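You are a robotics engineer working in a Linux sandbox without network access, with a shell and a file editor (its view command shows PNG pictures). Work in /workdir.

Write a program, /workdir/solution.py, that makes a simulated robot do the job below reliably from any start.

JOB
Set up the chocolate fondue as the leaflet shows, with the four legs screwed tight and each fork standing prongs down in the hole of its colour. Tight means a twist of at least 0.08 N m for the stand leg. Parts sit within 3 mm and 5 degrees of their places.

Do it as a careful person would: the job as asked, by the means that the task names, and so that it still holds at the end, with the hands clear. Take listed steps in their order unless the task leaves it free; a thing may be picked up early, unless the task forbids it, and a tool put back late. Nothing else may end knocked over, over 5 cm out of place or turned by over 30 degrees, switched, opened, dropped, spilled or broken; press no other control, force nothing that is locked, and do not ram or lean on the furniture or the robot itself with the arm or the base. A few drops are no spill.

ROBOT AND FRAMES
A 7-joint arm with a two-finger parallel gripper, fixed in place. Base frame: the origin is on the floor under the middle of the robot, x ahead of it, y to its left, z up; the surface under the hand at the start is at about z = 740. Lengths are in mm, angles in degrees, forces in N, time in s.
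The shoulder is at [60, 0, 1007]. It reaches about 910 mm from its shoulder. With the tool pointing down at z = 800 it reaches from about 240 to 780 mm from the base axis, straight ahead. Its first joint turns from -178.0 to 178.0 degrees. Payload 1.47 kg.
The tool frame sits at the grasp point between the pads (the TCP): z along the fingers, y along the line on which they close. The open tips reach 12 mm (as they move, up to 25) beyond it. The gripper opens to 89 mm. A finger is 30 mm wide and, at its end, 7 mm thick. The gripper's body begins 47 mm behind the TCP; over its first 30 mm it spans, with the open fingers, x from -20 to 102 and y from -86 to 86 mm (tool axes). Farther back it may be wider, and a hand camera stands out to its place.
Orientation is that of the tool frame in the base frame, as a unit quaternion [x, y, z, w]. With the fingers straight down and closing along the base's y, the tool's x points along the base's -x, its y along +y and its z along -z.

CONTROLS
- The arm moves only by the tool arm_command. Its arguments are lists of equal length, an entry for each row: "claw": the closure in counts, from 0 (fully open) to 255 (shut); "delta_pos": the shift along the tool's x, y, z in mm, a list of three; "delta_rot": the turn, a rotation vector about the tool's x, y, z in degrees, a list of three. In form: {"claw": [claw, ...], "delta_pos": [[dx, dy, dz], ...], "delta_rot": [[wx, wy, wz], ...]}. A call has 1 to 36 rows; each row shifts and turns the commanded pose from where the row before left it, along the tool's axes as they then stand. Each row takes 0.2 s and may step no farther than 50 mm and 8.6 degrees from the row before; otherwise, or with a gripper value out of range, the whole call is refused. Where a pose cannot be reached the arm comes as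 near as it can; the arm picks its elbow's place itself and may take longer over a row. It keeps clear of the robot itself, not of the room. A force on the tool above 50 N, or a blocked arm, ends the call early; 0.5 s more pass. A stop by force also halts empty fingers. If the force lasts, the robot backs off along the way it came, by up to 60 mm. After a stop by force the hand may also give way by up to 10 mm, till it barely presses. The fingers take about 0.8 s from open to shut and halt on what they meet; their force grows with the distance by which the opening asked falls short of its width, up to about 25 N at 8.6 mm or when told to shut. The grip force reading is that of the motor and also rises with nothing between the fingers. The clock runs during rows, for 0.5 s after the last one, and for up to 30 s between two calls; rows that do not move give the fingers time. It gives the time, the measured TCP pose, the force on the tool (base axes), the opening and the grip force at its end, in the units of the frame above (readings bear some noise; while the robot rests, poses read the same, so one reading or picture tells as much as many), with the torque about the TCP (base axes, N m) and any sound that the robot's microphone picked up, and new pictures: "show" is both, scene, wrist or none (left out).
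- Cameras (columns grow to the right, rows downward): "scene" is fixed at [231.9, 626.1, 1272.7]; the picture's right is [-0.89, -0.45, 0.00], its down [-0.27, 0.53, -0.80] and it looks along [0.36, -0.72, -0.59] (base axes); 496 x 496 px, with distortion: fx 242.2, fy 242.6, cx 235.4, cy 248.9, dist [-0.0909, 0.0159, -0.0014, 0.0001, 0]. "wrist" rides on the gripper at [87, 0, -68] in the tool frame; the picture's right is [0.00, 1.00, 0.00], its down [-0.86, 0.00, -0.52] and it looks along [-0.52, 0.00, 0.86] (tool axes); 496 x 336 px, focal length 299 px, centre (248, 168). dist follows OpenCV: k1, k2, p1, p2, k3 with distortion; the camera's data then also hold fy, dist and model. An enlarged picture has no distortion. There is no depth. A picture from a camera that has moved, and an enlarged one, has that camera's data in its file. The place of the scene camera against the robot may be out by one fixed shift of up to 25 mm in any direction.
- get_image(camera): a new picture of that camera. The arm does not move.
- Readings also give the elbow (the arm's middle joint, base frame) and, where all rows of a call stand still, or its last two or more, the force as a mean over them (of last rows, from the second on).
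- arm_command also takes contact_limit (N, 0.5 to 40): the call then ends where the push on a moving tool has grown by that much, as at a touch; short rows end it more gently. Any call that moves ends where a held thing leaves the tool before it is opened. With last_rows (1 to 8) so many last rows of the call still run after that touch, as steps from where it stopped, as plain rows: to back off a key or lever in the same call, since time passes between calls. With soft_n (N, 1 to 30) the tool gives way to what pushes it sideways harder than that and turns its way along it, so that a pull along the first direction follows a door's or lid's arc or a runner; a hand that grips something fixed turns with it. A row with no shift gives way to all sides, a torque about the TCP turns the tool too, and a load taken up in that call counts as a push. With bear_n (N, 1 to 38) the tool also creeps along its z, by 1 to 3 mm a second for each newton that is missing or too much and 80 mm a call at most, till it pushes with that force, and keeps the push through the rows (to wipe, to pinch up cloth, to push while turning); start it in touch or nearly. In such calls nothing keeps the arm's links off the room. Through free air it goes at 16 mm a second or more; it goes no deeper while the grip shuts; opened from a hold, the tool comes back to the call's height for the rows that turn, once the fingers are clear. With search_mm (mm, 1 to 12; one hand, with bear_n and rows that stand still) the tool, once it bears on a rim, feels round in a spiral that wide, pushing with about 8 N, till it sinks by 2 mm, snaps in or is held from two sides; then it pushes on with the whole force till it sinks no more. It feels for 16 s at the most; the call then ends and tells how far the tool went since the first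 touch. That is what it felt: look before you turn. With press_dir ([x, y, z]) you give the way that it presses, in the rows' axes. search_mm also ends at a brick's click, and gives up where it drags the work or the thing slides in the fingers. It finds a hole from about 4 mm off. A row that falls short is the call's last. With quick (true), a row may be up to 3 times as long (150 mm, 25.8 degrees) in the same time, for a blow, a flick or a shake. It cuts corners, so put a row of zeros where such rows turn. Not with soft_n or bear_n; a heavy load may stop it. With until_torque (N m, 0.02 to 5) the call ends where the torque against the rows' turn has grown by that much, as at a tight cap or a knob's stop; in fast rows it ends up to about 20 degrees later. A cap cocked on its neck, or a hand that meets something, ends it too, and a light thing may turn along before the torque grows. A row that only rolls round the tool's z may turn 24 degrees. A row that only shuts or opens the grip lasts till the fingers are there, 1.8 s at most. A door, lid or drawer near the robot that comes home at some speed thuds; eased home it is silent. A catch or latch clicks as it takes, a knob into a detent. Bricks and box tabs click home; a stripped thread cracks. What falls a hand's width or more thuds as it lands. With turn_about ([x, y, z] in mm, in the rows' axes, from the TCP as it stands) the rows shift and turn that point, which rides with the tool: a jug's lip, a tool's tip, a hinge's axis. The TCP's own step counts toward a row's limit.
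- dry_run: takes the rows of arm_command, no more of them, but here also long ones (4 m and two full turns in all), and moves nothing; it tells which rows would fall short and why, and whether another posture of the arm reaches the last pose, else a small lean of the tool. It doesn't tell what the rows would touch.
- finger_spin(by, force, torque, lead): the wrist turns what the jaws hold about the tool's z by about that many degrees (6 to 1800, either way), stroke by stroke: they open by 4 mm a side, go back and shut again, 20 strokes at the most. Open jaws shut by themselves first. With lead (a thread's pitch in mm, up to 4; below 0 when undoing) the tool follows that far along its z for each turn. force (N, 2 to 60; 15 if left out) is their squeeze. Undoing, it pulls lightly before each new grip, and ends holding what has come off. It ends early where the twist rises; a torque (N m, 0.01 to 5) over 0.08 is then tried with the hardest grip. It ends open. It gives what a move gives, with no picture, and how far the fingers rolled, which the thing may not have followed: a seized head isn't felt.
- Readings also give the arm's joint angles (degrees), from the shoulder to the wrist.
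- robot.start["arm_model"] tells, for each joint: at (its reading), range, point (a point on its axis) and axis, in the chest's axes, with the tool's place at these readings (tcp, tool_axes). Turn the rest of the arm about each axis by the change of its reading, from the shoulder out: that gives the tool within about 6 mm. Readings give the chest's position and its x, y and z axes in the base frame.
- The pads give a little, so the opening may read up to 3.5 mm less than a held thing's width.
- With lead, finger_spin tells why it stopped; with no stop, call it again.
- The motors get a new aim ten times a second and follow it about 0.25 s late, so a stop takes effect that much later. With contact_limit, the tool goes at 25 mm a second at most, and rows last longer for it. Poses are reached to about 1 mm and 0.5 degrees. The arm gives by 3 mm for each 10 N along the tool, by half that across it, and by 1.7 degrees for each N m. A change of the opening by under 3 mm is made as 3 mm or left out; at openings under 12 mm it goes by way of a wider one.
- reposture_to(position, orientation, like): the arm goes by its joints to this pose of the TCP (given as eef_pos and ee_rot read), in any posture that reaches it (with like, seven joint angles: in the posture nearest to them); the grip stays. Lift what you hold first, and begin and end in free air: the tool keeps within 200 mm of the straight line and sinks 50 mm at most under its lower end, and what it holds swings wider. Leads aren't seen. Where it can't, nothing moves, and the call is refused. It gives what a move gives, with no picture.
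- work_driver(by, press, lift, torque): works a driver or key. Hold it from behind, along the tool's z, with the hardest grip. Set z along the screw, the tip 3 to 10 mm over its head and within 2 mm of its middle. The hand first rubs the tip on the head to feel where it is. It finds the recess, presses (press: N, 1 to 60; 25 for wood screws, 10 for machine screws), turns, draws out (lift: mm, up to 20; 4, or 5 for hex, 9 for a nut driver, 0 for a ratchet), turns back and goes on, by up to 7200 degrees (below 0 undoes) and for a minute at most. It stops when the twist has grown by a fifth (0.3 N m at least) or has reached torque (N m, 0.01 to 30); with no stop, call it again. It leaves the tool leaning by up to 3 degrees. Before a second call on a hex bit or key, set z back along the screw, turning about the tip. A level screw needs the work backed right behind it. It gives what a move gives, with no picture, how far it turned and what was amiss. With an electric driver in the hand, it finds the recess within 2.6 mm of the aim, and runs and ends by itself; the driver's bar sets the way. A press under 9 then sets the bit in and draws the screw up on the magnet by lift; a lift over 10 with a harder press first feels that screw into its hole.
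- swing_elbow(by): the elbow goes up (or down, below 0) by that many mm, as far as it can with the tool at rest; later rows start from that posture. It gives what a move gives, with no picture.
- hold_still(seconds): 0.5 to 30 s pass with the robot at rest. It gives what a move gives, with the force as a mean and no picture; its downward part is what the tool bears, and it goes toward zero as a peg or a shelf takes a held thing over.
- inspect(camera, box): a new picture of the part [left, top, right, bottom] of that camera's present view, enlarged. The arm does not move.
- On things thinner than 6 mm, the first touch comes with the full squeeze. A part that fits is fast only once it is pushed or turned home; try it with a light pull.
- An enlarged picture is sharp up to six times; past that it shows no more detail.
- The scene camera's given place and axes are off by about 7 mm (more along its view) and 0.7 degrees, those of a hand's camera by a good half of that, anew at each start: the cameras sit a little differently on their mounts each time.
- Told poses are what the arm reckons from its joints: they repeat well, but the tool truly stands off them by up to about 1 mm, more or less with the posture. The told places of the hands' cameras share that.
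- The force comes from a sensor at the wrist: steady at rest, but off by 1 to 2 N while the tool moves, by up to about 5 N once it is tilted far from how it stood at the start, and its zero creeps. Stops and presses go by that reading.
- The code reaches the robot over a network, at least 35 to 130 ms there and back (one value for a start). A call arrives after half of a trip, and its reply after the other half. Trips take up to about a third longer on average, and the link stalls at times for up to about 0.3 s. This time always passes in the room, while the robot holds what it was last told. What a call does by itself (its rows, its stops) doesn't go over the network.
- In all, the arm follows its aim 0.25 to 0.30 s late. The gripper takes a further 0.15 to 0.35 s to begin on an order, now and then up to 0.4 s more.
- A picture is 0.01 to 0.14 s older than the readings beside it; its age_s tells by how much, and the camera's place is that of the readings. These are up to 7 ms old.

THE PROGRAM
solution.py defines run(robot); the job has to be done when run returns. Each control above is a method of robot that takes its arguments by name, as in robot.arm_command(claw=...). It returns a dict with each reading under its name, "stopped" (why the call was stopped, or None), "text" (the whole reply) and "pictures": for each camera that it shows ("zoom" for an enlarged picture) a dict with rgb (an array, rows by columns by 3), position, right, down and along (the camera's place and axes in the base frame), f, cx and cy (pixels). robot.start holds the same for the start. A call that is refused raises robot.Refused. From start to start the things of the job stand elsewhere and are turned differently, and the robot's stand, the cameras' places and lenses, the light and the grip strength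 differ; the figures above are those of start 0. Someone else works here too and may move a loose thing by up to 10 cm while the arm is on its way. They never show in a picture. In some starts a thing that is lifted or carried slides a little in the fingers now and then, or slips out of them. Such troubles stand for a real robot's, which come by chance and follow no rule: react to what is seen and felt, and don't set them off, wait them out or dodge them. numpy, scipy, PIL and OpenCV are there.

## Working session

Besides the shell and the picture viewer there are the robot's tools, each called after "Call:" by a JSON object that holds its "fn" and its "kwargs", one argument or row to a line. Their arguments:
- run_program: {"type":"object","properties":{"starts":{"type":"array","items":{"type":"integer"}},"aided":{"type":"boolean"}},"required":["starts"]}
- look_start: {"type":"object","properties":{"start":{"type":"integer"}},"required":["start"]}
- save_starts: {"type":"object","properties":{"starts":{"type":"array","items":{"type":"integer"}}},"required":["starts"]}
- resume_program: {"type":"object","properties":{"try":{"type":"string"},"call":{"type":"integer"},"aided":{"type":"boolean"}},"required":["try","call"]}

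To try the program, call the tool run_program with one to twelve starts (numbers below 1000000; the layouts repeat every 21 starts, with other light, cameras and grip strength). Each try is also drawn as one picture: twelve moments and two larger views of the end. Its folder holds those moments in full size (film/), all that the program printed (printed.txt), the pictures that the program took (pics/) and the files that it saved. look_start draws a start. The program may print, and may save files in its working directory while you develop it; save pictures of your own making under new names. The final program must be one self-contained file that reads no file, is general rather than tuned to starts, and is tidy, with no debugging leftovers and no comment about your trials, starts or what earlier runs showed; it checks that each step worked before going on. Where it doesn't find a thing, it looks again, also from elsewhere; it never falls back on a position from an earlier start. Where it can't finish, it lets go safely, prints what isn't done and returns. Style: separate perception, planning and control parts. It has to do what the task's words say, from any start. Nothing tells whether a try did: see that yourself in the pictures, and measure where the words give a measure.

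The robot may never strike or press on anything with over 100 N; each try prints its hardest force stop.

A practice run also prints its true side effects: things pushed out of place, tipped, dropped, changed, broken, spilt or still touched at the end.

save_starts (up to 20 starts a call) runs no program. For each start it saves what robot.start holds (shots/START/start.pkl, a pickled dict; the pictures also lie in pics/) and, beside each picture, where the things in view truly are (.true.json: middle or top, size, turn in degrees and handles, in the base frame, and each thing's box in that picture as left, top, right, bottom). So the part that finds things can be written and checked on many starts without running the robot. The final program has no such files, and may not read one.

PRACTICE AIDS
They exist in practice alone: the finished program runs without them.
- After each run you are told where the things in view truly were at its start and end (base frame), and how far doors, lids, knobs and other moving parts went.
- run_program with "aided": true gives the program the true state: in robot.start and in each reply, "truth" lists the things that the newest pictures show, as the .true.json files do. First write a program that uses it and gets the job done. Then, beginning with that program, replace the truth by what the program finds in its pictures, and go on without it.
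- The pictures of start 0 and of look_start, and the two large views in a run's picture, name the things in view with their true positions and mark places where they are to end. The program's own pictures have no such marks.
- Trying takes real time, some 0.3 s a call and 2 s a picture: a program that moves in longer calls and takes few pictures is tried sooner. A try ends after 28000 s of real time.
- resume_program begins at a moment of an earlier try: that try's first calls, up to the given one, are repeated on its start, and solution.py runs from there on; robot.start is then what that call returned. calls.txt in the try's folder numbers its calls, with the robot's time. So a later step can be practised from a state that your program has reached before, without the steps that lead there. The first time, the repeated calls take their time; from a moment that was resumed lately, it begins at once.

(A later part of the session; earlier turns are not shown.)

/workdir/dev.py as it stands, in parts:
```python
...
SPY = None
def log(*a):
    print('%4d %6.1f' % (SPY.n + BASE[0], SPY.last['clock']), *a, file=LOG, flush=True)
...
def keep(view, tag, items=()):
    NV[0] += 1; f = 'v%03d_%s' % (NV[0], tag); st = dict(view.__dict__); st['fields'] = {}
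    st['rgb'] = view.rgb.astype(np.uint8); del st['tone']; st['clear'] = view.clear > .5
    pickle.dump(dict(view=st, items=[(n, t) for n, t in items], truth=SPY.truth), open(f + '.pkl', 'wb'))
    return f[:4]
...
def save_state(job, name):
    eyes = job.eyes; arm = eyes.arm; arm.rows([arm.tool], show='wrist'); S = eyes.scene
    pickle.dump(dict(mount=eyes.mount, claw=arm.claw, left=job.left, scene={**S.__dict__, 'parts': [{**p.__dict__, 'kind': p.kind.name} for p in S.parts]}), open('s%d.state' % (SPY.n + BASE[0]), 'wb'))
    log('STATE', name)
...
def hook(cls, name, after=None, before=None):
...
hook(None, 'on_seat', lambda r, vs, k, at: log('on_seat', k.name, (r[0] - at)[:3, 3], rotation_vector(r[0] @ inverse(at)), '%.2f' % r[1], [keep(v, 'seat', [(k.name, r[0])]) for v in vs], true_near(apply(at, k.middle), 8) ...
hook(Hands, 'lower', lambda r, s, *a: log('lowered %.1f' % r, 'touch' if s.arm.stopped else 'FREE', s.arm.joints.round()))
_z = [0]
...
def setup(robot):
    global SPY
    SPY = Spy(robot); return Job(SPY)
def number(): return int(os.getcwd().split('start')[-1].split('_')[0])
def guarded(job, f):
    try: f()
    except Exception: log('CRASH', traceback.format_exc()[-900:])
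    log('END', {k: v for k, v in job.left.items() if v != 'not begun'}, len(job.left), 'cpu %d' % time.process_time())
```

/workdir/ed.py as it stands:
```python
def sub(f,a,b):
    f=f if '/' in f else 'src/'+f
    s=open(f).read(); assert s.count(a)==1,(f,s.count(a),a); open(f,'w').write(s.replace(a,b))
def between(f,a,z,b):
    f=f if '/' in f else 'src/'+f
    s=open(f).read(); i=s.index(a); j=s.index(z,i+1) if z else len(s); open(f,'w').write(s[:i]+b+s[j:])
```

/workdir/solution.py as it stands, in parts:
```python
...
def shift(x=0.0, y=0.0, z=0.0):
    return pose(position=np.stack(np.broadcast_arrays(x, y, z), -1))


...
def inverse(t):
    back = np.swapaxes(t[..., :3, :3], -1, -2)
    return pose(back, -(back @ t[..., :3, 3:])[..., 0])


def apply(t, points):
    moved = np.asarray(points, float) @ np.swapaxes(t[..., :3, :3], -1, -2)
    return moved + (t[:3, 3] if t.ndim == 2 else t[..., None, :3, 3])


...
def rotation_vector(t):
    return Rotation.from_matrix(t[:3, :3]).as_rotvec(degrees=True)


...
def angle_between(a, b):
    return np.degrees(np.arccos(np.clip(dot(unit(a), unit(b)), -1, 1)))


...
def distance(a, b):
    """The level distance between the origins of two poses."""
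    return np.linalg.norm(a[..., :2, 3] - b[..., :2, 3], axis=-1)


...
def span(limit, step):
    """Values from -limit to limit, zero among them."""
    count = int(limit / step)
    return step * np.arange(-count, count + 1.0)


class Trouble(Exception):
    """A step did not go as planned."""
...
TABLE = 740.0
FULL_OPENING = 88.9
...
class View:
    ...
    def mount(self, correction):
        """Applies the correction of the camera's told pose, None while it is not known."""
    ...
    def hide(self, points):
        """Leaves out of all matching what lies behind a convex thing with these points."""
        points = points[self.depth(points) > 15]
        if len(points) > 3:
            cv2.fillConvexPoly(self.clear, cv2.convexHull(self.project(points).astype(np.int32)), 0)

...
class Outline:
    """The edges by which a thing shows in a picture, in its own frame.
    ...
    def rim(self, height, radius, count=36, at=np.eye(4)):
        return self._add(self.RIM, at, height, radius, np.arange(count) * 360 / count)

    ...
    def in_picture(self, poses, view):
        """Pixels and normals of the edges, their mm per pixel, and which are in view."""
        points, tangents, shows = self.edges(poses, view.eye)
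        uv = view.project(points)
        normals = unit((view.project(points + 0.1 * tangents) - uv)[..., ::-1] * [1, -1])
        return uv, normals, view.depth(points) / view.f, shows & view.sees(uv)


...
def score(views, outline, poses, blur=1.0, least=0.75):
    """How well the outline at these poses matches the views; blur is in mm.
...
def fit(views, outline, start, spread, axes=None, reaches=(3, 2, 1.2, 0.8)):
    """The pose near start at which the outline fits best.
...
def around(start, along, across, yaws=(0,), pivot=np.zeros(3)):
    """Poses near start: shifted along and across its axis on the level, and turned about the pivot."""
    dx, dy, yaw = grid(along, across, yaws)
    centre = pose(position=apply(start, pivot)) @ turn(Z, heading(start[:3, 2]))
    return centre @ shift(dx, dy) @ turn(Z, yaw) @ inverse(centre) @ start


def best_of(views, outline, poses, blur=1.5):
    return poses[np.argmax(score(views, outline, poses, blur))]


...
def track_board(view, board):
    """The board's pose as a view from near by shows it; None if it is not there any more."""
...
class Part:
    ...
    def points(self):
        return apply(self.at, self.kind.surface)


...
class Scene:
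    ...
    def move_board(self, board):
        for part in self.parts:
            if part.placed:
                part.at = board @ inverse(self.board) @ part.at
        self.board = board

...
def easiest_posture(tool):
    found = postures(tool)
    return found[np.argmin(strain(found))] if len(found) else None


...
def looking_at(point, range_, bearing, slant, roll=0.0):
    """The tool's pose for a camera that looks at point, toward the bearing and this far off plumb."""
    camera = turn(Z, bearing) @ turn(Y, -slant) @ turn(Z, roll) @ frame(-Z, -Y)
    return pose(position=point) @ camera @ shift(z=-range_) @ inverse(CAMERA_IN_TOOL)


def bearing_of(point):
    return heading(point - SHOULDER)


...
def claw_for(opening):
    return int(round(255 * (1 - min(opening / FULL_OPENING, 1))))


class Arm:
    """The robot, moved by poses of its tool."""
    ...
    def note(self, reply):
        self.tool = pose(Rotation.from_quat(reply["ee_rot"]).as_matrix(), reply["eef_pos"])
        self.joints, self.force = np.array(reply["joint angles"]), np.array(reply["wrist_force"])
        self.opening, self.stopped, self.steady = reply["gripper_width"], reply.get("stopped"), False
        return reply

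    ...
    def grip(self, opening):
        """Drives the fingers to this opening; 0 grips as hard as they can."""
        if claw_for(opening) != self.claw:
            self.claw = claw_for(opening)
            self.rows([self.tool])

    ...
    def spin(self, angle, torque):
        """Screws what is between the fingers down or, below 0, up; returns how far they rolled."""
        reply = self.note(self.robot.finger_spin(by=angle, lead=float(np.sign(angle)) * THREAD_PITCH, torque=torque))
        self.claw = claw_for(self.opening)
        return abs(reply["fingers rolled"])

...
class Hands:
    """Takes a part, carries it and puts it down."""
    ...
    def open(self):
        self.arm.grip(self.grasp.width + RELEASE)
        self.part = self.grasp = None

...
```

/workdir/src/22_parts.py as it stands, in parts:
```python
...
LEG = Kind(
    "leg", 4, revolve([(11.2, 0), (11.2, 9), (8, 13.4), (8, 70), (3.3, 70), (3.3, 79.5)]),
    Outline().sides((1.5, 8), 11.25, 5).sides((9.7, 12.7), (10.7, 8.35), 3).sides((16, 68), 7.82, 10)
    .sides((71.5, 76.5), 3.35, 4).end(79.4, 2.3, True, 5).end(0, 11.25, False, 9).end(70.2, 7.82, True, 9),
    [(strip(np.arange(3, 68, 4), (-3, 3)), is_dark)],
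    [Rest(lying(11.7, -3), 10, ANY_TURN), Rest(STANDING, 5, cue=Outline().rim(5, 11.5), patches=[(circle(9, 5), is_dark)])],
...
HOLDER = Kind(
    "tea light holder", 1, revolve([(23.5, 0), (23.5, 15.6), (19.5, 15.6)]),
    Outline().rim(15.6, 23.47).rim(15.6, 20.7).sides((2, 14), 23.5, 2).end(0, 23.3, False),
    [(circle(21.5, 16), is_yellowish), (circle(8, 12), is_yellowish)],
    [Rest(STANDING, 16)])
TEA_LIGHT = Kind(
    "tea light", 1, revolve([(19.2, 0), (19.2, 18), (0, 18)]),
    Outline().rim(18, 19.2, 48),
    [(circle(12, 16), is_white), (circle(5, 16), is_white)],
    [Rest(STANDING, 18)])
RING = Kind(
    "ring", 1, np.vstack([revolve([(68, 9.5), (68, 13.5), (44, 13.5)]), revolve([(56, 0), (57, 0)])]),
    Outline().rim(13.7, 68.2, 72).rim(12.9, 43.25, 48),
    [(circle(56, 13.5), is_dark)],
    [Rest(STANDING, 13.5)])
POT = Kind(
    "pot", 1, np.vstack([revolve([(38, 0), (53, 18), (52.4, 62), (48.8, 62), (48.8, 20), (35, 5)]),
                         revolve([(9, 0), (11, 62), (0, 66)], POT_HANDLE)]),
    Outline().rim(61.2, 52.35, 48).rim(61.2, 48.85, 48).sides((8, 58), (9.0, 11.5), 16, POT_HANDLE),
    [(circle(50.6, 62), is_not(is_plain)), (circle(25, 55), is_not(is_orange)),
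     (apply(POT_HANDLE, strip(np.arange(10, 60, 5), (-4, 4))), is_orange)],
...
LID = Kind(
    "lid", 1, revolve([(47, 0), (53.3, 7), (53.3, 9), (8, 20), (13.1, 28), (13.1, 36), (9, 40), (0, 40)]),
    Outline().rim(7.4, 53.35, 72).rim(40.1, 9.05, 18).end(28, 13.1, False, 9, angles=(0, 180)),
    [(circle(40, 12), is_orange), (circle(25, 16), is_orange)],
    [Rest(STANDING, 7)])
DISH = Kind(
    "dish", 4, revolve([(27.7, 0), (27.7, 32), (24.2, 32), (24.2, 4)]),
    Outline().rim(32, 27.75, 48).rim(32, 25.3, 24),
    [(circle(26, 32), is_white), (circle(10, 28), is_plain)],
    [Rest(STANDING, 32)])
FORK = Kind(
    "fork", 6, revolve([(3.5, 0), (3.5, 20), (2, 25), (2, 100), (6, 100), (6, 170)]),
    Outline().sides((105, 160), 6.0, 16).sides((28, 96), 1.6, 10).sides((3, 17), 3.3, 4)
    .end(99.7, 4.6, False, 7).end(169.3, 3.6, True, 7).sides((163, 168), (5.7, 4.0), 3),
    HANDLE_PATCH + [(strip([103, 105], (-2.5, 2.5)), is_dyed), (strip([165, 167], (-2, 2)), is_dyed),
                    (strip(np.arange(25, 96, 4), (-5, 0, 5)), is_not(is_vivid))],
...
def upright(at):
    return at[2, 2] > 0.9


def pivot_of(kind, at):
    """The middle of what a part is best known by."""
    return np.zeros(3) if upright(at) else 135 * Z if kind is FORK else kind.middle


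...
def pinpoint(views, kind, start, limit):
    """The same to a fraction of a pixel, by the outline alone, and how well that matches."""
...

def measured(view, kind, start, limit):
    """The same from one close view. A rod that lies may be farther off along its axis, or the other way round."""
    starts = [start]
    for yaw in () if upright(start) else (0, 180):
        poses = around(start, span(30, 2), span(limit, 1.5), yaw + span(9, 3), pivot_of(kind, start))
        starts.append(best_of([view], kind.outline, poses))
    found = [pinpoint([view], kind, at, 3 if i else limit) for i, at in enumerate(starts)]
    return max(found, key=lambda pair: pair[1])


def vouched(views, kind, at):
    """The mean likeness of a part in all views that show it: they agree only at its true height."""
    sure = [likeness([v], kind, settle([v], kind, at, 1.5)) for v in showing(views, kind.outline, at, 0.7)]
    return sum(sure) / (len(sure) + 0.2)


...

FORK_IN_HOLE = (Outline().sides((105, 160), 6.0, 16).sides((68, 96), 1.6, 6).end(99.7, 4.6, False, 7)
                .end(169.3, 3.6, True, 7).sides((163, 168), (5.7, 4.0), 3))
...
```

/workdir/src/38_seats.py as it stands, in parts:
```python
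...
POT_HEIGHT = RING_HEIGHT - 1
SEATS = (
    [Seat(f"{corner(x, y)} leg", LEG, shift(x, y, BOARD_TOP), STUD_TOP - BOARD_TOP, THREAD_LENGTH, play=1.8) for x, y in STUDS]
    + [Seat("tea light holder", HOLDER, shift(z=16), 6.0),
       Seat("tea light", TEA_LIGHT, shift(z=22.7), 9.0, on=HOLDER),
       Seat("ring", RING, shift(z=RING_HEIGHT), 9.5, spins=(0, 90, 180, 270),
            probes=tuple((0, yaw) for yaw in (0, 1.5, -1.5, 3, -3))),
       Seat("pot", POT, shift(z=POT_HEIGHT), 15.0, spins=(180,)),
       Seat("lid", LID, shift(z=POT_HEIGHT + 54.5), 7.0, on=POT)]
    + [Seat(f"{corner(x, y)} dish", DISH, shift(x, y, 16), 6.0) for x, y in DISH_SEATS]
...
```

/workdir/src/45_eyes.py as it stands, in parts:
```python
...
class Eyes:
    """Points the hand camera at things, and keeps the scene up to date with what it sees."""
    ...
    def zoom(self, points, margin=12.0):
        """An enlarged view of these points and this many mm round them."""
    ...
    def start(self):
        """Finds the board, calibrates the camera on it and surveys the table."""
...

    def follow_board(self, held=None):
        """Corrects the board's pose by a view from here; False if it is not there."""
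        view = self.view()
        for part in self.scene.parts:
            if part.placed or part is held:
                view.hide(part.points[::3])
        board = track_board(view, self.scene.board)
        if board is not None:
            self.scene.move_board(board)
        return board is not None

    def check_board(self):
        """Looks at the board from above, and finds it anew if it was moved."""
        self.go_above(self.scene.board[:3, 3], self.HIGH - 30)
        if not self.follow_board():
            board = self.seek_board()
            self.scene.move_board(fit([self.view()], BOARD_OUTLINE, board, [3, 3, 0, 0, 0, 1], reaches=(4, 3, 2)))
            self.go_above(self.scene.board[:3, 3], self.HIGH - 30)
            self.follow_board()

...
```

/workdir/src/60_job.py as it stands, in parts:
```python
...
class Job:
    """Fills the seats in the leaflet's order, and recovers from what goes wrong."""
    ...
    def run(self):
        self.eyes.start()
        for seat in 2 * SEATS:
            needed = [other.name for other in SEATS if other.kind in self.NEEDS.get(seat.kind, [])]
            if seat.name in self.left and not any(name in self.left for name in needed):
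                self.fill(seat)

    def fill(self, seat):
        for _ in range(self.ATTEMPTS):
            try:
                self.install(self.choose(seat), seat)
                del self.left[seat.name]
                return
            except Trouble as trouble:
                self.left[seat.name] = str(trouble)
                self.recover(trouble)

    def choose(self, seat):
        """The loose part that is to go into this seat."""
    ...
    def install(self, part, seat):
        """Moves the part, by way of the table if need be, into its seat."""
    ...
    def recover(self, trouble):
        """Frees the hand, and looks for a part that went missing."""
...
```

```bash
cd /workdir && python3 - <<'E'
from ed import *
# flip penalty
between('22_parts.py','def measured(','def vouched','''def measured(view, kind, start, limit):
    """The same from one close view. A rod that lies may be farther off along its axis, or the other way round."""
    at, match = pinpoint([view], kind, start, limit)
    for yaw, trust in () if upright(start) else ((0, 1.0), (180, 0.7)):
        poses = around(start, span(30, 2), span(limit, 1.5), yaw + span(9, 3), pivot_of(kind, start))
        other, better = pinpoint([view], kind, best_of([view], kind.outline, poses), 3)
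        if trust * better > match:
            at, match = other, better
    return at, match


''')
sub('22_parts.py','''FORK_IN_HOLE = (''','''POT_MOUTH = Outline().rim(61.2, 52.35, 96).rim(61.2, 48.85, 96)


def under_lid(view, at):
    """The pose of the pot, by the part of its mouth that shows beside the lid above it."""
    poses = around(at, span(3, 0.5), span(3, 0.5))
    near = poses[np.argmax(score([view], POT_MOUTH, poses, 1.0, least=0.1) * (1 - 0.03 * distance(poses, at)))]
    found = fit([view], POT_MOUTH, near, [1, 1, 0, 0, 0, 0], reaches=(1.5, 1, 0.7))
    return found if score([view], POT_MOUTH, found, 0.8, least=0.1) > 0.4 else at


FORK_IN_HOLE = (''')
between('45_eyes.py','    def follow_board','    def check_board','''    def follow_board(self, held=None):
        """Corrects the board's pose by a view from here, and the pot's if the lid is held; False if it is not there."""
        scene, view = self.scene, self.view()
        placed = [part for part in scene.parts if part.placed]
        for part in placed + [held] * bool(held):
            view.hide(part.points[::3])
        board = track_board(view, scene.board)
        if board is None:
            return False
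        scene.move_board(board)
        for pot in (part for part in placed if part.kind is POT and held and held.kind is LID):
            view.mount(self.mount)
            view.hide(held.points[::3])
            pot.at = under_lid(view, pot.at)
        return True

''')
sub('38_seats.py','shift(z=POT_HEIGHT + 54.5), 7.0, on=POT)','shift(z=POT_HEIGHT + 54.5), 22.0, on=POT)')
between('60_job.py','        for seat in 2 * SEATS:','    def fill','''        for kind, seats in itertools.groupby(SEATS, key=lambda seat: seat.kind):
            needed = [other.name for other in SEATS if other.kind in self.NEEDS.get(kind, [])]
            for seat in 2 * list(seats):
                if seat.name in self.left and not any(name in self.left for name in needed):
                    self.fill(seat)

''')
sub('./dev.py',"hook(Hands, 'lower',","hook(None, 'under_lid', lambda r, v, at: log('under_lid', (r - at)[:2, 3], '%.2f' % score([v], POT_MOUTH, r, .8, least=.1), POT_MOUTH.in_picture(r, v)[3].sum()))\nhook(Hands, 'lower',")
E
cat > e9.py <<'E'
# forced drops: statistics and views of where things come to rest
RNG = np.random.default_rng(number())
ARMED = [0]
_follow = Arm.follow
def tname(kind): return {'pot': 'fondue pot', 'lid': 'fondue pot lid', 'ring': 'pot ring', 'dish': 'dipping dish', 'fork': 'fondue fork'}.get(kind.name, kind.name)
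def follow(self, poses):
    job = JOB[0]; h = job.hands
    if ARMED[0] and h.part is not None and any(f.name == 'bring' for f in traceback.extract_stack()) and len(poses) > 8 and (h.part.kind is not LEG or RNG.random() < .6):
        ARMED[0] -= 1
        k = len(poses) - 1 if RNG.random() < .12 else int(RNG.integers(3, min(len(poses) - 2, 20)))
        first = max(k - 30, 0)
        if first: _follow(self, poses[:first])
        part = poses[first:k + 3]; part = part + [part[-1]] * 2; moves = [inverse(a) @ b for a, b in zip([self.tool] + part, part)]
        before = [t['centre'] for t in SPY.truth]; held = h.held_at
        self.note(SPY.arm_command(claw=[255 if i + first < k - 1 else claw_for(h.grasp.width + 8) for i in range(len(part))], delta_pos=[m[:3, 3].tolist() for m in moves], delta_rot=[rotation_vector(m).tolist() for m in moves]))
        SPY.hold_still(seconds=1.5); self.claw = 0; self.grip(0); SPY.get_image(camera='scene')
        at = poses[k] @ inverse(h.grasp.hold); mid = apply(at, h.part.kind.middle)
        T = [t for t in SPY.truth if t['name'] == tname(h.part.kind)]
        T = sorted(T, key=lambda t: -min(np.linalg.norm(np.subtract(t['centre'], b)) for b in before))[:1]
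        log('DROP', h.part.kind.name, 'row %d/%d' % (k, len(poses)), 'from', mid, 'low %d' % (apply(at, h.part.kind.surface)[:, 2].min() - TABLE), 'tilt0 %d' % angle_between(at[:3, 2], Z), *[(np.array(t['centre']) - [mid[0], mid[1], TABLE], 'tilt', t['tilt'], t['foot_top_z']) for t in T], 'w%.1f' % self.opening)
        DROPPED[:] = [h.part.kind, T[0] if T else None, mid]
        raise Trouble('forced drop')
    _follow(self, poses)
Arm.follow = follow
DROPPED = []; JOB = []
_search = Eyes.search
def search(self, kind, near=None):
    info = DROPPED[:]; DROPPED[:] = []; before = list(self.scene.parts)
    save_state(JOB[0], 'search')
    _search(self, kind, near)
    if not info: return
    new = [p for p in self.scene.parts if p not in before and p.kind is kind]; t = info[1]
    p = np.array(t['centre']) if t else new[0].middle if new else np.r_[info[2][:2], TABLE]
    log('FOUND', kind.name, [(q.middle - p, 'B' * (q.floor > TABLE)) for q in new])
    if t and new and np.linalg.norm(new[0].middle - p) < 3 and t['tilt'] in (0, 1, 88, 89, 90) and RNG.random() < .6: return
    self.arm.grip(FULL_OPENING)
    for off, slant in ((0, 0), (90, 22), (-90, 22), (0, 22)):
        tool = looking_at(p, 370, bearing_of(p) + off, slant, -off)
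        if easiest_posture(tool) is None: continue
        with suppress(Trouble):
            self.go(tool); keep(self.view(), 'swide'); r = max(np.ptp(kind.box, axis=0)) / 2
            log('STRAYVIEW', keep(self.zoom(p + 0 * np.eye(3), r * .8 + 12), 'szoom'))
Eyes.search = search
def run(robot):
    job = setup(robot); JOB.append(job); Job.ATTEMPTS = 3
    def go():
        job.eyes.start(); by = lambda *ks: [s for k in ks for s in SEATS if s.kind is k]
        def dry(seat, times):
            for _ in range(times):
                if SPY.last['clock'] > 2000: return
                ARMED[0] = 1
                try: job.install(job.choose(seat), seat)
                except Trouble as t: job.recover(t)
        def full(seat):
            if SPY.last['clock'] < 2000: ARMED[0] = 1; job.fill(seat)
        def noscrew(h, place): h.arm.spin(200, h.TIGHT)
        mode = number() % 3
        if mode == 0:
            for s in by(HOLDER, TEA_LIGHT): dry(s, 2); full(s)
            for s in by(DISH): dry(s, 1); full(s)
            for s in by(RING, LID, POT): dry(s, 2)
        elif mode == 1:
            for s in by(FORK): dry(s, 1); full(s)
        else:
            Hands.screw_down = noscrew
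            for s in by(LID, RING, POT): dry(s, 2)
            for s in by(LEG): dry(s, 2); full(s)
    guarded(job, go)
E
python3 build.py dev e9 && python3 -c "import ast;ast.parse(open('solution.py').read())"
```

```text
(no output)
```

Call:
{"fn": "run_program", "kwargs": {
  "starts": [126,127,128,129,130,131,132,133,134,135,136,137],
  "aided": true
}}

```text
start 126: the program did not end by itself; ended at 77 s after 49 calls; force stops 0; side effects: none; picture: runs/022_start126/film.png
truly, at the start (base frame, mm): fondue board middle [635.0, -20.0, 782.0], turned -90.0 degrees; tea light holder middle [471.0, 9.0, 748.0], turned 108.0 degrees; tea light middle [447.0, 95.0, 749.0], turned 156.0 degrees; pot ring middle [458.0, -300.0, 747.0], turned -59.0 degrees; fondue pot middle [665.0, -318.0, 771.0], turned 0.0 degrees; fondue pot lid middle [415.0, -127.0, 760.0], turned 171.0 degrees; dipping dish middle [371.0, 141.0, 756.0], turned 14.0 degrees; dipping dish middle [386.0, 432.0, 756.0], turned 86.0 degrees; dipping dish middle [492.0, 262.0, 756.0], turned -96.0 degrees; dipping dish middle [494.0, 344.0, 756.0], turned 156.0 degrees; fondue fork middle [656.0, 272.0, 764.0], turned -92.0 degrees; fondue fork middle [659.0, 386.0, 764.0], turned -92.0 degrees; fondue fork middle [653.0, 196.0, 764.0], turned -92.0 degrees; fondue fork middle [657.0, 310.0, 764.0], turned -92.0 degrees; fondue fork middle [654.0, 234.0, 764.0], turned -92.0 degrees; fondue fork middle [658.0, 348.0, 764.0], turned -92.0 degrees
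truly, at the end (base frame, mm): fondue board middle [635.0, -20.0, 782.0], turned -90.0 degrees; tea light holder middle [471.0, 9.0, 748.0], turned 108.0 degrees; tea light middle [447.0, 95.0, 749.0], turned 156.0 degrees; pot ring middle [458.0, -300.0, 747.0], turned -59.0 degrees; fondue pot middle [665.0, -318.0, 771.0], turned 0.0 degrees; fondue pot lid middle [415.0, -127.0, 760.0], turned 171.0 degrees; dipping dish middle [371.0, 141.0, 756.0], turned 14.0 degrees; dipping dish middle [386.0, 432.0, 756.0], turned 86.0 degrees; dipping dish middle [492.0, 262.0, 756.0], turned -96.0 degrees; dipping dish middle [494.0, 344.0, 756.0], turned 156.0 degrees; fondue fork middle [656.0, 272.0, 764.0], turned -92.0 degrees; fondue fork middle [659.0, 386.0, 764.0], turned -92.0 degrees; fondue fork middle [653.0, 196.0, 764.0], turned -92.0 degrees; fondue fork middle [657.0, 310.0, 764.0], turned -92.0 degrees; fondue fork middle [654.0, 234.0, 764.0], turned -92.0 degrees; fondue fork middle [658.0, 348.0, 764.0], turned -92.0 degrees

start 127: the program ran to its end; ended at 2478 s after 1135 calls; force stops 0; side effects: none; picture: runs/022_start127/film.png
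truly, at the start (base frame, mm): fondue board middle [538.0, 344.0, 782.0], turned -46.0 degrees; tea light holder middle [357.0, 166.0, 748.0], turned 67.0 degrees; tea light middle [270.0, 250.0, 749.0], turned 145.0 degrees; pot ring middle [591.0, -7.0, 747.0], turned 36.0 degrees; fondue pot middle [799.0, 185.0, 771.0], turned 140.0 degrees; fondue pot lid middle [477.0, 128.0, 760.0], turned -54.0 degrees; dipping dish middle [375.0, 274.0, 756.0], turned -170.0 degrees; dipping dish middle [312.0, 342.0, 756.0], turned 36.0 degrees; dipping dish middle [223.0, 470.0, 756.0], turned 80.0 degrees; dipping dish middle [102.0, 461.0, 756.0], turned 131.0 degrees; fondue fork middle [341.0, 555.0, 764.0], turned -43.0 degrees; fondue fork middle [257.0, 633.0, 764.0], turned -43.0 degrees; fondue fork middle [397.0, 504.0, 764.0], turned -43.0 degrees; fondue fork middle [313.0, 581.0, 764.0], turned -43.0 degrees; fondue fork middle [369.0, 530.0, 764.0], turned -43.0 degrees; fondue fork middle [285.0, 607.0, 764.0], turned -43.0 degrees
truly, at the end (base frame, mm): fondue board middle [538.0, 344.0, 782.0], turned -46.0 degrees; tea light holder middle [357.0, 166.0, 748.0], turned 67.0 degrees; tea light middle [270.0, 250.0, 749.0], turned 145.0 degrees; pot ring middle [596.0, -13.0, 747.0], turned 36.0 degrees; fondue pot middle [509.0, 75.0, 774.0], turned -84.0 degrees; fondue pot lid middle [474.0, 130.0, 760.0], turned -54.0 degrees; dipping dish middle [375.0, 274.0, 756.0], turned -170.0 degrees; dipping dish middle [312.0, 342.0, 756.0], turned 36.0 degrees; dipping dish middle [223.0, 470.0, 756.0], turned 80.0 degrees; dipping dish middle [102.0, 461.0, 756.0], turned 131.0 degrees; fondue fork middle [341.0, 555.0, 764.0], turned -43.0 degrees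; fondue fork middle [257.0, 633.0, 764.0], turned -43.0 degrees; fondue fork middle [532.0, 451.0, 849.0], turned -1.0 degrees; fondue fork middle [287.0, 533.0, 777.0], turned -46.0 degrees; fondue fork middle [369.0, 530.0, 764.0], turned -43.0 degrees; fondue fork middle [285.0, 607.0, 764.0], turned -43.0 degrees

start 128: the program ran to its end; ended at 2097 s after 1354 calls; force stops 0; side effects: none; picture: runs/022_start128/film.png
truly, at the start (base frame, mm): fondue board middle [654.0, 31.0, 782.0], turned -91.0 degrees; tea light holder middle [379.0, 26.0, 748.0], turned 50.0 degrees; tea light middle [493.0, 223.0, 749.0], turned 105.0 degrees; pot ring middle [404.0, -263.0, 747.0], turned -110.0 degrees; fondue pot middle [691.0, -259.0, 771.0], turned 130.0 degrees; fondue pot lid middle [423.0, -98.0, 760.0], turned -174.0 degrees; dipping dish middle [360.0, 358.0, 756.0], turned 139.0 degrees; dipping dish middle [469.0, 42.0, 756.0], turned -47.0 degrees; dipping dish middle [455.0, 302.0, 756.0], turned 165.0 degrees; dipping dish middle [428.0, 515.0, 756.0], turned -96.0 degrees; fondue fork middle [637.0, 354.0, 764.0], turned -84.0 degrees; fondue fork middle [626.0, 468.0, 764.0], turned -84.0 degrees; fondue fork middle [645.0, 278.0, 764.0], turned -84.0 degrees; fondue fork middle [634.0, 392.0, 764.0], turned -84.0 degrees; fondue fork middle [641.0, 316.0, 764.0], turned -84.0 degrees; fondue fork middle [630.0, 430.0, 764.0], turned -84.0 degrees
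truly, at the end (base frame, mm): fondue board middle [653.0, 31.0, 782.0], turned -90.0 degrees; tea light holder middle [379.0, 26.0, 748.0], turned 50.0 degrees; tea light middle [493.0, 223.0, 749.0], turned 105.0 degrees; pot ring middle [527.0, -153.0, 759.0], turned -105.0 degrees; fondue pot middle [636.0, -257.0, 771.0], turned 106.0 degrees; fondue pot lid middle [573.0, -9.0, 784.0], turned -165.0 degrees; dipping dish middle [360.0, 358.0, 756.0], turned 139.0 degrees; dipping dish middle [469.0, 42.0, 756.0], turned -47.0 degrees; dipping dish middle [455.0, 302.0, 756.0], turned 165.0 degrees; dipping dish middle [428.0, 515.0, 756.0], turned -96.0 degrees; fondue fork middle [637.0, 354.0, 764.0], turned -84.0 degrees; fondue fork middle [626.0, 468.0, 764.0], turned -84.0 degrees; fondue fork middle [645.0, 278.0, 764.0], turned -84.0 degrees; fondue fork middle [634.0, 392.0, 764.0], turned -84.0 degrees; fondue fork middle [641.0, 316.0, 764.0], turned -84.0 degrees; fondue fork middle [630.0, 430.0, 764.0], turned -84.0 degrees

start 129: the program ran to its end; ended at 2168 s after 1440 calls; force stops 0; side effects: none; picture: runs/022_start129/film.png
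truly, at the start (base frame, mm): fondue board middle [633.0, 187.0, 782.0], turned -92.0 degrees; tea light holder middle [482.0, 188.0, 748.0], turned -167.0 degrees; tea light middle [375.0, 215.0, 749.0], turned -68.0 degrees; pot ring middle [407.0, -135.0, 747.0], turned 12.0 degrees; fondue pot middle [745.0, -117.0, 771.0], turned -65.0 degrees; fondue pot lid middle [443.0, 49.0, 760.0], turned -165.0 degrees; dipping dish middle [480.0, 310.0, 756.0], turned 143.0 degrees; dipping dish middle [383.0, 368.0, 756.0], turned 179.0 degrees; dipping dish middle [371.0, 485.0, 756.0], turned 168.0 degrees; dipping dish middle [693.0, 539.0, 756.0], turned 107.0 degrees; fondue fork middle [546.0, 499.0, 764.0], turned -79.0 degrees; fondue fork middle [524.0, 611.0, 764.0], turned -79.0 degrees; fondue fork middle [560.0, 425.0, 764.0], turned -79.0 degrees; fondue fork middle [538.0, 537.0, 764.0], turned -79.0 degrees; fondue fork middle [553.0, 462.0, 764.0], turned -79.0 degrees; fondue fork middle [531.0, 574.0, 764.0], turned -79.0 degrees
truly, at the end (base frame, mm): fondue board middle [632.0, 186.0, 782.0], turned -92.0 degrees; tea light holder middle [632.0, 186.0, 764.0], turned -170.0 degrees; tea light middle [600.0, 195.0, 777.0], turned -85.0 degrees; pot ring middle [407.0, -135.0, 747.0], turned 12.0 degrees; fondue pot middle [476.0, 130.0, 772.0], turned -39.0 degrees; fondue pot lid middle [443.0, 46.0, 760.0], turned -166.0 degrees; dipping dish middle [645.0, 59.0, 772.0], turned 109.0 degrees; dipping dish middle [653.0, 312.0, 772.0], turned 146.0 degrees; dipping dish middle [584.0, 314.0, 772.0], turned 136.0 degrees; dipping dish middle [655.0, 215.0, 793.0], turned 171.0 degrees; fondue fork middle [546.0, 499.0, 764.0], turned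 -79.0 degrees; fondue fork middle [524.0, 611.0, 764.0], turned -79.0 degrees; fondue fork middle [560.0, 425.0, 764.0], turned -79.0 degrees; fondue fork middle [538.0, 537.0, 764.0], turned -79.0 degrees; fondue fork middle [553.0, 462.0, 764.0], turned -79.0 degrees; fondue fork middle [531.0, 574.0, 764.0], turned -79.0 degrees

start 130: the program ran to its end; ended at 2202 s after 954 calls; force stops 0; side effects: none; picture: runs/022_start130/film.png
truly, at the start (base frame, mm): fondue board middle [498.0, 400.0, 782.0], turned -45.0 degrees; tea light holder middle [336.0, 182.0, 748.0], turned -144.0 degrees; tea light middle [306.0, 361.0, 749.0], turned -124.0 degrees; pot ring middle [593.0, 118.0, 747.0], turned -55.0 degrees; fondue pot middle [805.0, 249.0, 771.0], turned 78.0 degrees; fondue pot lid middle [467.0, 191.0, 760.0], turned -135.0 degrees; dipping dish middle [205.0, 384.0, 756.0], turned 120.0 degrees; dipping dish middle [365.0, 301.0, 756.0], turned 148.0 degrees; dipping dish middle [189.0, 482.0, 756.0], turned -51.0 degrees; dipping dish middle [75.0, 481.0, 756.0], turned 144.0 degrees; fondue fork middle [287.0, 627.0, 764.0], turned -49.0 degrees; fondue fork middle [212.0, 713.0, 764.0], turned -49.0 degrees; fondue fork middle [337.0, 569.0, 764.0], turned -49.0 degrees; fondue fork middle [262.0, 655.0, 764.0], turned -49.0 degrees; fondue fork middle [312.0, 598.0, 764.0], turned -49.0 degrees; fondue fork middle [237.0, 684.0, 764.0], turned -49.0 degrees
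truly, at the end (base frame, mm): fondue board middle [498.0, 400.0, 782.0], turned -45.0 degrees; tea light holder middle [336.0, 182.0, 748.0], turned -144.0 degrees; tea light middle [306.0, 361.0, 749.0], turned -124.0 degrees; pot ring middle [593.0, 118.0, 747.0], turned -55.0 degrees; fondue pot middle [-17.0, 553.0, 771.0], turned 162.0 degrees; fondue pot lid middle [467.0, 191.0, 760.0], turned -135.0 degrees; dipping dish middle [205.0, 384.0, 756.0], turned 120.0 degrees; dipping dish middle [365.0, 301.0, 756.0], turned 148.0 degrees; dipping dish middle [189.0, 482.0, 756.0], turned -51.0 degrees; dipping dish middle [75.0, 481.0, 756.0], turned 144.0 degrees; fondue fork middle [287.0, 627.0, 764.0], turned -49.0 degrees; fondue fork middle [212.0, 713.0, 764.0], turned -49.0 degrees; fondue fork middle [453.0, 604.0, 746.0], turned -128.0 degrees; fondue fork middle [651.0, 538.0, 746.0], turned -93.0 degrees; fondue fork middle [561.0, -23.0, 746.0], turned -143.0 degrees; fondue fork middle [237.0, 685.0, 764.0], turned -49.0 degrees

start 131: the program ran to its end; ended at 2137 s after 1361 calls; force stops 0; side effects: none; picture: runs/022_start131/film.png
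truly, at the start (base frame, mm): fondue board middle [417.0, 506.0, 782.0], turned -46.0 degrees; tea light holder middle [345.0, 386.0, 748.0], turned -45.0 degrees; tea light middle [66.0, 446.0, 749.0], turned 144.0 degrees; pot ring middle [425.0, 160.0, 747.0], turned 126.0 degrees; fondue pot middle [628.0, 317.0, 771.0], turned 36.0 degrees; fondue pot lid middle [294.0, 241.0, 760.0], turned 136.0 degrees; dipping dish middle [200.0, 382.0, 756.0], turned 77.0 degrees; dipping dish middle [-99.0, 637.0, 756.0], turned 6.0 degrees; dipping dish middle [97.0, 525.0, 756.0], turned -153.0 degrees; dipping dish middle [-1.0, 576.0, 756.0], turned 141.0 degrees; fondue fork middle [161.0, 666.0, 764.0], turned -50.0 degrees; fondue fork middle [87.0, 753.0, 764.0], turned -50.0 degrees; fondue fork middle [210.0, 608.0, 764.0], turned -50.0 degrees; fondue fork middle [136.0, 695.0, 764.0], turned -50.0 degrees; fondue fork middle [185.0, 637.0, 764.0], turned -50.0 degrees; fondue fork middle [112.0, 724.0, 764.0], turned -50.0 degrees
truly, at the end (base frame, mm): fondue board middle [417.0, 507.0, 782.0], turned -46.0 degrees; tea light holder middle [345.0, 386.0, 748.0], turned -45.0 degrees; tea light middle [66.0, 446.0, 749.0], turned 144.0 degrees; pot ring middle [417.0, 508.0, 769.0], turned 134.0 degrees; fondue pot middle [349.0, 558.0, 793.0], turned 17.0 degrees; fondue pot lid middle [378.0, 397.0, 782.0], turned 153.0 degrees; dipping dish middle [200.0, 382.0, 756.0], turned 77.0 degrees; dipping dish middle [-99.0, 637.0, 756.0], turned 6.0 degrees; dipping dish middle [97.0, 525.0, 756.0], turned -153.0 degrees; dipping dish middle [-1.0, 576.0, 756.0], turned 141.0 degrees; fondue fork middle [161.0, 666.0, 764.0], turned -50.0 degrees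; fondue fork middle [87.0, 753.0, 764.0], turned -50.0 degrees; fondue fork middle [210.0, 608.0, 764.0], turned -50.0 degrees; fondue fork middle [136.0, 695.0, 764.0], turned -50.0 degrees; fondue fork middle [185.0, 637.0, 764.0], turned -50.0 degrees; fondue fork middle [112.0, 724.0, 764.0], turned -50.0 degrees

start 132: the program ran to its end; ended at 2047 s after 1381 calls; force stops 0; side effects: none; picture: runs/022_start132/film.png
truly, at the start (base frame, mm): fondue board middle [463.0, 435.0, 782.0], turned -45.0 degrees; tea light holder middle [308.0, 395.0, 748.0], turned 54.0 degrees; tea light middle [154.0, 349.0, 749.0], turned 102.0 degrees; pot ring middle [530.0, 92.0, 747.0], turned 53.0 degrees; fondue pot middle [755.0, 317.0, 771.0], turned 15.0 degrees; fondue pot lid middle [385.0, 204.0, 760.0], turned -133.0 degrees; dipping dish middle [33.0, 495.0, 756.0], turned 77.0 degrees; dipping dish middle [175.0, 475.0, 756.0], turned -58.0 degrees; dipping dish middle [270.0, 303.0, 756.0], turned -178.0 degrees; dipping dish middle [-26.0, 582.0, 756.0], turned -93.0 degrees; fondue fork middle [214.0, 620.0, 764.0], turned -31.0 degrees; fondue fork middle [116.0, 679.0, 764.0], turned -31.0 degrees; fondue fork middle [279.0, 581.0, 764.0], turned -31.0 degrees; fondue fork middle [181.0, 640.0, 764.0], turned -31.0 degrees; fondue fork middle [246.0, 600.0, 764.0], turned -31.0 degrees; fondue fork middle [149.0, 659.0, 764.0], turned -31.0 degrees
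truly, at the end (base frame, mm): fondue board middle [462.0, 431.0, 782.0], turned -44.0 degrees; tea light holder middle [463.0, 431.0, 764.0], turned 48.0 degrees; tea light middle [463.0, 431.0, 772.0], turned 68.0 degrees; pot ring middle [454.0, 441.0, 769.0], turned 46.0 degrees; fondue pot middle [755.0, 317.0, 771.0], turned 15.0 degrees; fondue pot lid middle [385.0, 204.0, 760.0], turned -133.0 degrees; dipping dish middle [334.0, 479.0, 772.0], turned 52.0 degrees; dipping dish middle [246.0, 430.0, 768.0], turned 108.0 degrees; dipping dish middle [566.0, 356.0, 772.0], turned 152.0 degrees; dipping dish middle [375.0, 529.0, 786.0], turned -141.0 degrees; fondue fork middle [214.0, 620.0, 764.0], turned -31.0 degrees; fondue fork middle [116.0, 679.0, 764.0], turned -31.0 degrees; fondue fork middle [279.0, 580.0, 764.0], turned -31.0 degrees; fondue fork middle [181.0, 640.0, 764.0], turned -31.0 degrees; fondue fork middle [246.0, 600.0, 764.0], turned -31.0 degrees; fondue fork middle [149.0, 659.0, 764.0], turned -31.0 degrees

start 133: the program ran to its end; ended at 2121 s after 997 calls; force stops 0; side effects: none; picture: runs/022_start133/film.png
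truly, at the start (base frame, mm): fondue board middle [648.0, 91.0, 782.0], turned -90.0 degrees; tea light holder middle [417.0, 129.0, 748.0], turned -67.0 degrees; tea light middle [510.0, 125.0, 749.0], turned -56.0 degrees; pot ring middle [477.0, -199.0, 747.0], turned 180.0 degrees; fondue pot middle [689.0, -206.0, 771.0], turned 156.0 degrees; fondue pot lid middle [441.0, -1.0, 760.0], turned 148.0 degrees; dipping dish middle [419.0, 420.0, 756.0], turned 19.0 degrees; dipping dish middle [509.0, 227.0, 756.0], turned -79.0 degrees; dipping dish middle [400.0, 225.0, 756.0], turned -109.0 degrees; dipping dish middle [497.0, 505.0, 756.0], turned 95.0 degrees; fondue fork middle [634.0, 400.0, 764.0], turned -90.0 degrees; fondue fork middle [633.0, 514.0, 764.0], turned -90.0 degrees; fondue fork middle [634.0, 324.0, 764.0], turned -90.0 degrees; fondue fork middle [633.0, 438.0, 764.0], turned -90.0 degrees; fondue fork middle [634.0, 362.0, 764.0], turned -90.0 degrees; fondue fork middle [633.0, 476.0, 764.0], turned -90.0 degrees
truly, at the end (base frame, mm): fondue board middle [648.0, 91.0, 782.0], turned -89.0 degrees; tea light holder middle [417.0, 129.0, 748.0], turned -67.0 degrees; tea light middle [510.0, 125.0, 749.0], turned -56.0 degrees; fondue pot middle [628.0, -155.0, 771.0], turned 163.0 degrees; fondue pot lid middle [441.0, -1.0, 760.0], turned 148.0 degrees; dipping dish middle [419.0, 420.0, 756.0], turned 19.0 degrees; dipping dish middle [489.0, 216.0, 756.0], turned -84.0 degrees; dipping dish middle [467.0, 326.0, 756.0], turned -100.0 degrees; dipping dish middle [497.0, 505.0, 756.0], turned 95.0 degrees; fondue fork middle [633.0, 402.0, 764.0], turned -90.0 degrees; fondue fork middle [633.0, 516.0, 764.0], turned -90.0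 degrees; fondue fork middle [724.0, 174.0, 849.0], turned -117.0 degrees; fondue fork middle [578.0, 397.0, 779.0], turned -110.0 degrees; fondue fork middle [579.0, 295.0, 746.0], turned 96.0 degrees; fondue fork middle [372.0, 253.0, 746.0], turned 179.0 degrees; fork rest middle [649.0, 421.0, 753.0], turned -90.0 degrees

start 134: the program ran to its end; ended at 2060 s after 1306 calls; force stops 0; side effects: none; picture: runs/022_start134/film.png
truly, at the start (base frame, mm): fondue board middle [461.0, 453.0, 782.0], turned -47.0 degrees; tea light holder middle [370.0, 317.0, 748.0], turned 164.0 degrees; tea light middle [299.0, 356.0, 749.0], turned 26.0 degrees; pot ring middle [546.0, 139.0, 747.0], turned -37.0 degrees; fondue pot middle [674.0, 274.0, 771.0], turned 44.0 degrees; fondue pot lid middle [431.0, 226.0, 760.0], turned -135.0 degrees; dipping dish middle [251.0, 452.0, 756.0], turned -35.0 degrees; dipping dish middle [104.0, 610.0, 756.0], turned 115.0 degrees; dipping dish middle [162.0, 521.0, 756.0], turned -89.0 degrees; dipping dish middle [-4.0, 545.0, 756.0], turned -96.0 degrees; fondue fork middle [252.0, 666.0, 764.0], turned -46.0 degrees; fondue fork middle [174.0, 748.0, 764.0], turned -46.0 degrees; fondue fork middle [305.0, 611.0, 764.0], turned -46.0 degrees; fondue fork middle [226.0, 693.0, 764.0], turned -46.0 degrees; fondue fork middle [279.0, 638.0, 764.0], turned -46.0 degrees; fondue fork middle [200.0, 721.0, 764.0], turned -46.0 degrees
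truly, at the end (base frame, mm): fondue board middle [461.0, 454.0, 782.0], turned -47.0 degrees; tea light holder middle [370.0, 317.0, 748.0], turned 164.0 degrees; tea light middle [299.0, 356.0, 749.0], turned 26.0 degrees; pot ring middle [482.0, 270.0, 769.0], turned -47.0 degrees; fondue pot middle [504.0, 416.0, 794.0], turned 8.0 degrees; fondue pot lid middle [442.0, 308.0, 777.0], turned -134.0 degrees; dipping dish middle [251.0, 452.0, 756.0], turned -35.0 degrees; dipping dish middle [104.0, 610.0, 756.0], turned 115.0 degrees; dipping dish middle [162.0, 521.0, 756.0], turned -89.0 degrees; dipping dish middle [-4.0, 545.0, 756.0], turned -96.0 degrees; fondue fork middle [252.0, 666.0, 764.0], turned -46.0 degrees; fondue fork middle [174.0, 748.0, 764.0], turned -46.0 degrees; fondue fork middle [305.0, 611.0, 764.0], turned -46.0 degrees; fondue fork middle [226.0, 693.0, 764.0], turned -46.0 degrees; fondue fork middle [279.0, 638.0, 764.0], turned -46.0 degrees; fondue fork middle [200.0, 721.0, 764.0], turned -46.0 degrees

start 135: the program ran to its end; ended at 2003 s after 1426 calls; force stops 0; side effects: none; picture: runs/022_start135/film.png
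truly, at the start (base frame, mm): fondue board middle [467.0, 448.0, 782.0], turned -42.0 degrees; tea light holder middle [352.0, 310.0, 748.0], turned -124.0 degrees; tea light middle [344.0, 190.0, 749.0], turned -39.0 degrees; pot ring middle [515.0, 77.0, 747.0], turned 112.0 degrees; fondue pot middle [757.0, 313.0, 771.0], turned 23.0 degrees; fondue pot lid middle [437.0, 236.0, 760.0], turned -139.0 degrees; dipping dish middle [288.0, 375.0, 756.0], turned -152.0 degrees; dipping dish middle [212.0, 437.0, 756.0], turned -66.0 degrees; dipping dish middle [12.0, 539.0, 756.0], turned -146.0 degrees; dipping dish middle [87.0, 493.0, 756.0], turned 8.0 degrees; fondue fork middle [232.0, 648.0, 764.0], turned -42.0 degrees; fondue fork middle [148.0, 725.0, 764.0], turned -42.0 degrees; fondue fork middle [288.0, 597.0, 764.0], turned -42.0 degrees; fondue fork middle [204.0, 674.0, 764.0], turned -42.0 degrees; fondue fork middle [260.0, 623.0, 764.0], turned -42.0 degrees; fondue fork middle [176.0, 700.0, 764.0], turned -42.0 degrees
truly, at the end (base frame, mm): fondue board middle [467.0, 447.0, 782.0], turned -42.0 degrees; tea light holder middle [466.0, 447.0, 764.0], turned -128.0 degrees; tea light middle [467.0, 447.0, 772.0], turned -29.0 degrees; pot ring middle [526.0, 273.0, 764.0], turned 126.0 degrees; fondue pot middle [757.0, 313.0, 771.0], turned 23.0 degrees; fondue pot lid middle [437.0, 236.0, 760.0], turned -139.0 degrees; dipping dish middle [384.0, 543.0, 772.0], turned -149.0 degrees; dipping dish middle [338.0, 490.0, 772.0], turned -80.0 degrees; dipping dish middle [267.0, 528.0, 767.0], turned -59.0 degrees; dipping dish middle [573.0, 376.0, 772.0], turned -44.0 degrees; fondue fork middle [232.0, 649.0, 764.0], turned -42.0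 degrees; fondue fork middle [148.0, 725.0, 764.0], turned -42.0 degrees; fondue fork middle [295.0, 590.0, 759.0], turned 114.0 degrees; fondue fork middle [204.0, 674.0, 764.0], turned -42.0 degrees; fondue fork middle [260.0, 623.0, 764.0], turned -42.0 degrees; fondue fork middle [176.0, 700.0, 764.0], turned -42.0 degrees

start 136: the program ran to its end; ended at 2043 s after 1087 calls; force stops 0; side effects: none; picture: runs/022_start136/film.png
truly, at the start (base frame, mm): fondue board middle [499.0, 400.0, 782.0], turned -45.0 degrees; tea light holder middle [359.0, 337.0, 748.0], turned -120.0 degrees; tea light middle [426.0, 283.0, 749.0], turned -50.0 degrees; pot ring middle [546.0, 28.0, 747.0], turned 142.0 degrees; fondue pot middle [781.0, 228.0, 771.0], turned 18.0 degrees; fondue pot lid middle [400.0, 138.0, 760.0], turned 178.0 degrees; dipping dish middle [272.0, 275.0, 756.0], turned 180.0 degrees; dipping dish middle [247.0, 427.0, 756.0], turned 7.0 degrees; dipping dish middle [117.0, 466.0, 756.0], turned 163.0 degrees; dipping dish middle [40.0, 559.0, 756.0], turned 167.0 degrees; fondue fork middle [320.0, 578.0, 764.0], turned -35.0 degrees; fondue fork middle [289.0, 600.0, 764.0], turned -35.0 degrees; stand leg middle [770.0, 67.0, 749.0], turned -179.0 degrees; stand leg middle [729.0, 41.0, 779.0], turned -103.0 degrees; stand leg middle [649.0, 470.0, 749.0], turned 91.0 degrees; stand leg middle [653.0, 170.0, 749.0], turned 112.0 degrees
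truly, at the end (base frame, mm): fondue board middle [499.0, 400.0, 782.0], turned -45.0 degrees; tea light holder middle [359.0, 337.0, 748.0], turned -120.0 degrees; tea light middle [426.0, 283.0, 749.0], turned -50.0 degrees; pot ring middle [546.0, 28.0, 747.0], turned 142.0 degrees; fondue pot middle [219.0, 336.0, 771.0], turned 72.0 degrees; fondue pot lid middle [400.0, 138.0, 760.0], turned 178.0 degrees; dipping dish middle [272.0, 275.0, 756.0], turned 180.0 degrees; dipping dish middle [-74.0, 606.0, 756.0], turned 49.0 degrees; dipping dish middle [117.0, 466.0, 756.0], turned 163.0 degrees; dipping dish middle [40.0, 559.0, 756.0], turned 167.0 degrees; fondue fork middle [257.0, 624.0, 764.0], turned -35.0 degrees; fondue fork middle [372.0, 420.0, 765.0], turned -20.0 degrees; fondue fork middle [345.0, 498.0, 746.0], turned 135.0 degrees; fondue fork middle [560.0, 473.0, 746.0], turned 44.0 degrees; fondue fork middle [632.0, 365.0, 849.0], turned -108.0 degrees; stand leg middle [770.0, 67.0, 749.0], turned -179.0 degrees

start 137: the program ran to its end; ended at 2092 s after 1299 calls; force stops 0; side effects: none; picture: runs/022_start137/film.png
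truly, at the start (base frame, mm): fondue board middle [522.0, -388.0, 782.0], turned -138.0 degrees; tea light holder middle [371.0, -203.0, 748.0], turned 67.0 degrees; tea light middle [437.0, -259.0, 749.0], turned -129.0 degrees; pot ring middle [226.0, -509.0, 747.0], turned -46.0 degrees; fondue pot middle [340.0, -621.0, 771.0], turned -62.0 degrees; fondue pot lid middle [274.0, -279.0, 760.0], turned 139.0 degrees; dipping dish middle [437.0, -135.0, 756.0], turned 61.0 degrees; dipping dish middle [546.0, -116.0, 756.0], turned -94.0 degrees; dipping dish middle [641.0, -62.0, 756.0], turned -60.0 degrees; dipping dish middle [582.0, 9.0, 756.0], turned 117.0 degrees; fondue fork middle [739.0, -165.0, 764.0], turned -138.0 degrees; fondue fork middle [824.0, -89.0, 764.0], turned -138.0 degrees; fondue fork middle [683.0, -216.0, 764.0], turned -138.0 degrees; fondue fork middle [767.0, -140.0, 764.0], turned -138.0 degrees; fondue fork middle [711.0, -191.0, 764.0], turned -138.0 degrees; fondue fork middle [795.0, -114.0, 764.0], turned -138.0 degrees
truly, at the end (base frame, mm): fondue board middle [522.0, -388.0, 782.0], turned -138.0 degrees; tea light holder middle [371.0, -203.0, 748.0], turned 67.0 degrees; tea light middle [437.0, -259.0, 749.0], turned -129.0 degrees; pot ring middle [523.0, -388.0, 769.0], turned -48.0 degrees; fondue pot middle [524.0, -350.0, 807.0], turned -32.0 degrees; fondue pot lid middle [343.0, -325.0, 760.0], turned 143.0 degrees; dipping dish middle [437.0, -135.0, 756.0], turned 61.0 degrees; dipping dish middle [546.0, -116.0, 756.0], turned -94.0 degrees; dipping dish middle [641.0, -62.0, 756.0], turned -60.0 degrees; dipping dish middle [582.0, 9.0, 756.0], turned 117.0 degrees; fondue fork middle [739.0,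 -165.0, 764.0], turned -138.0 degrees; fondue fork middle [824.0, -89.0, 764.0], turned -138.0 degrees; fondue fork middle [683.0, -216.0, 764.0], turned -138.0 degrees; fondue fork middle [767.0, -140.0, 764.0], turned -138.0 degrees; fondue fork middle [711.0, -191.0, 764.0], turned -138.0 degrees; fondue fork middle [795.0, -114.0, 764.0], turned -138.0 degrees
```

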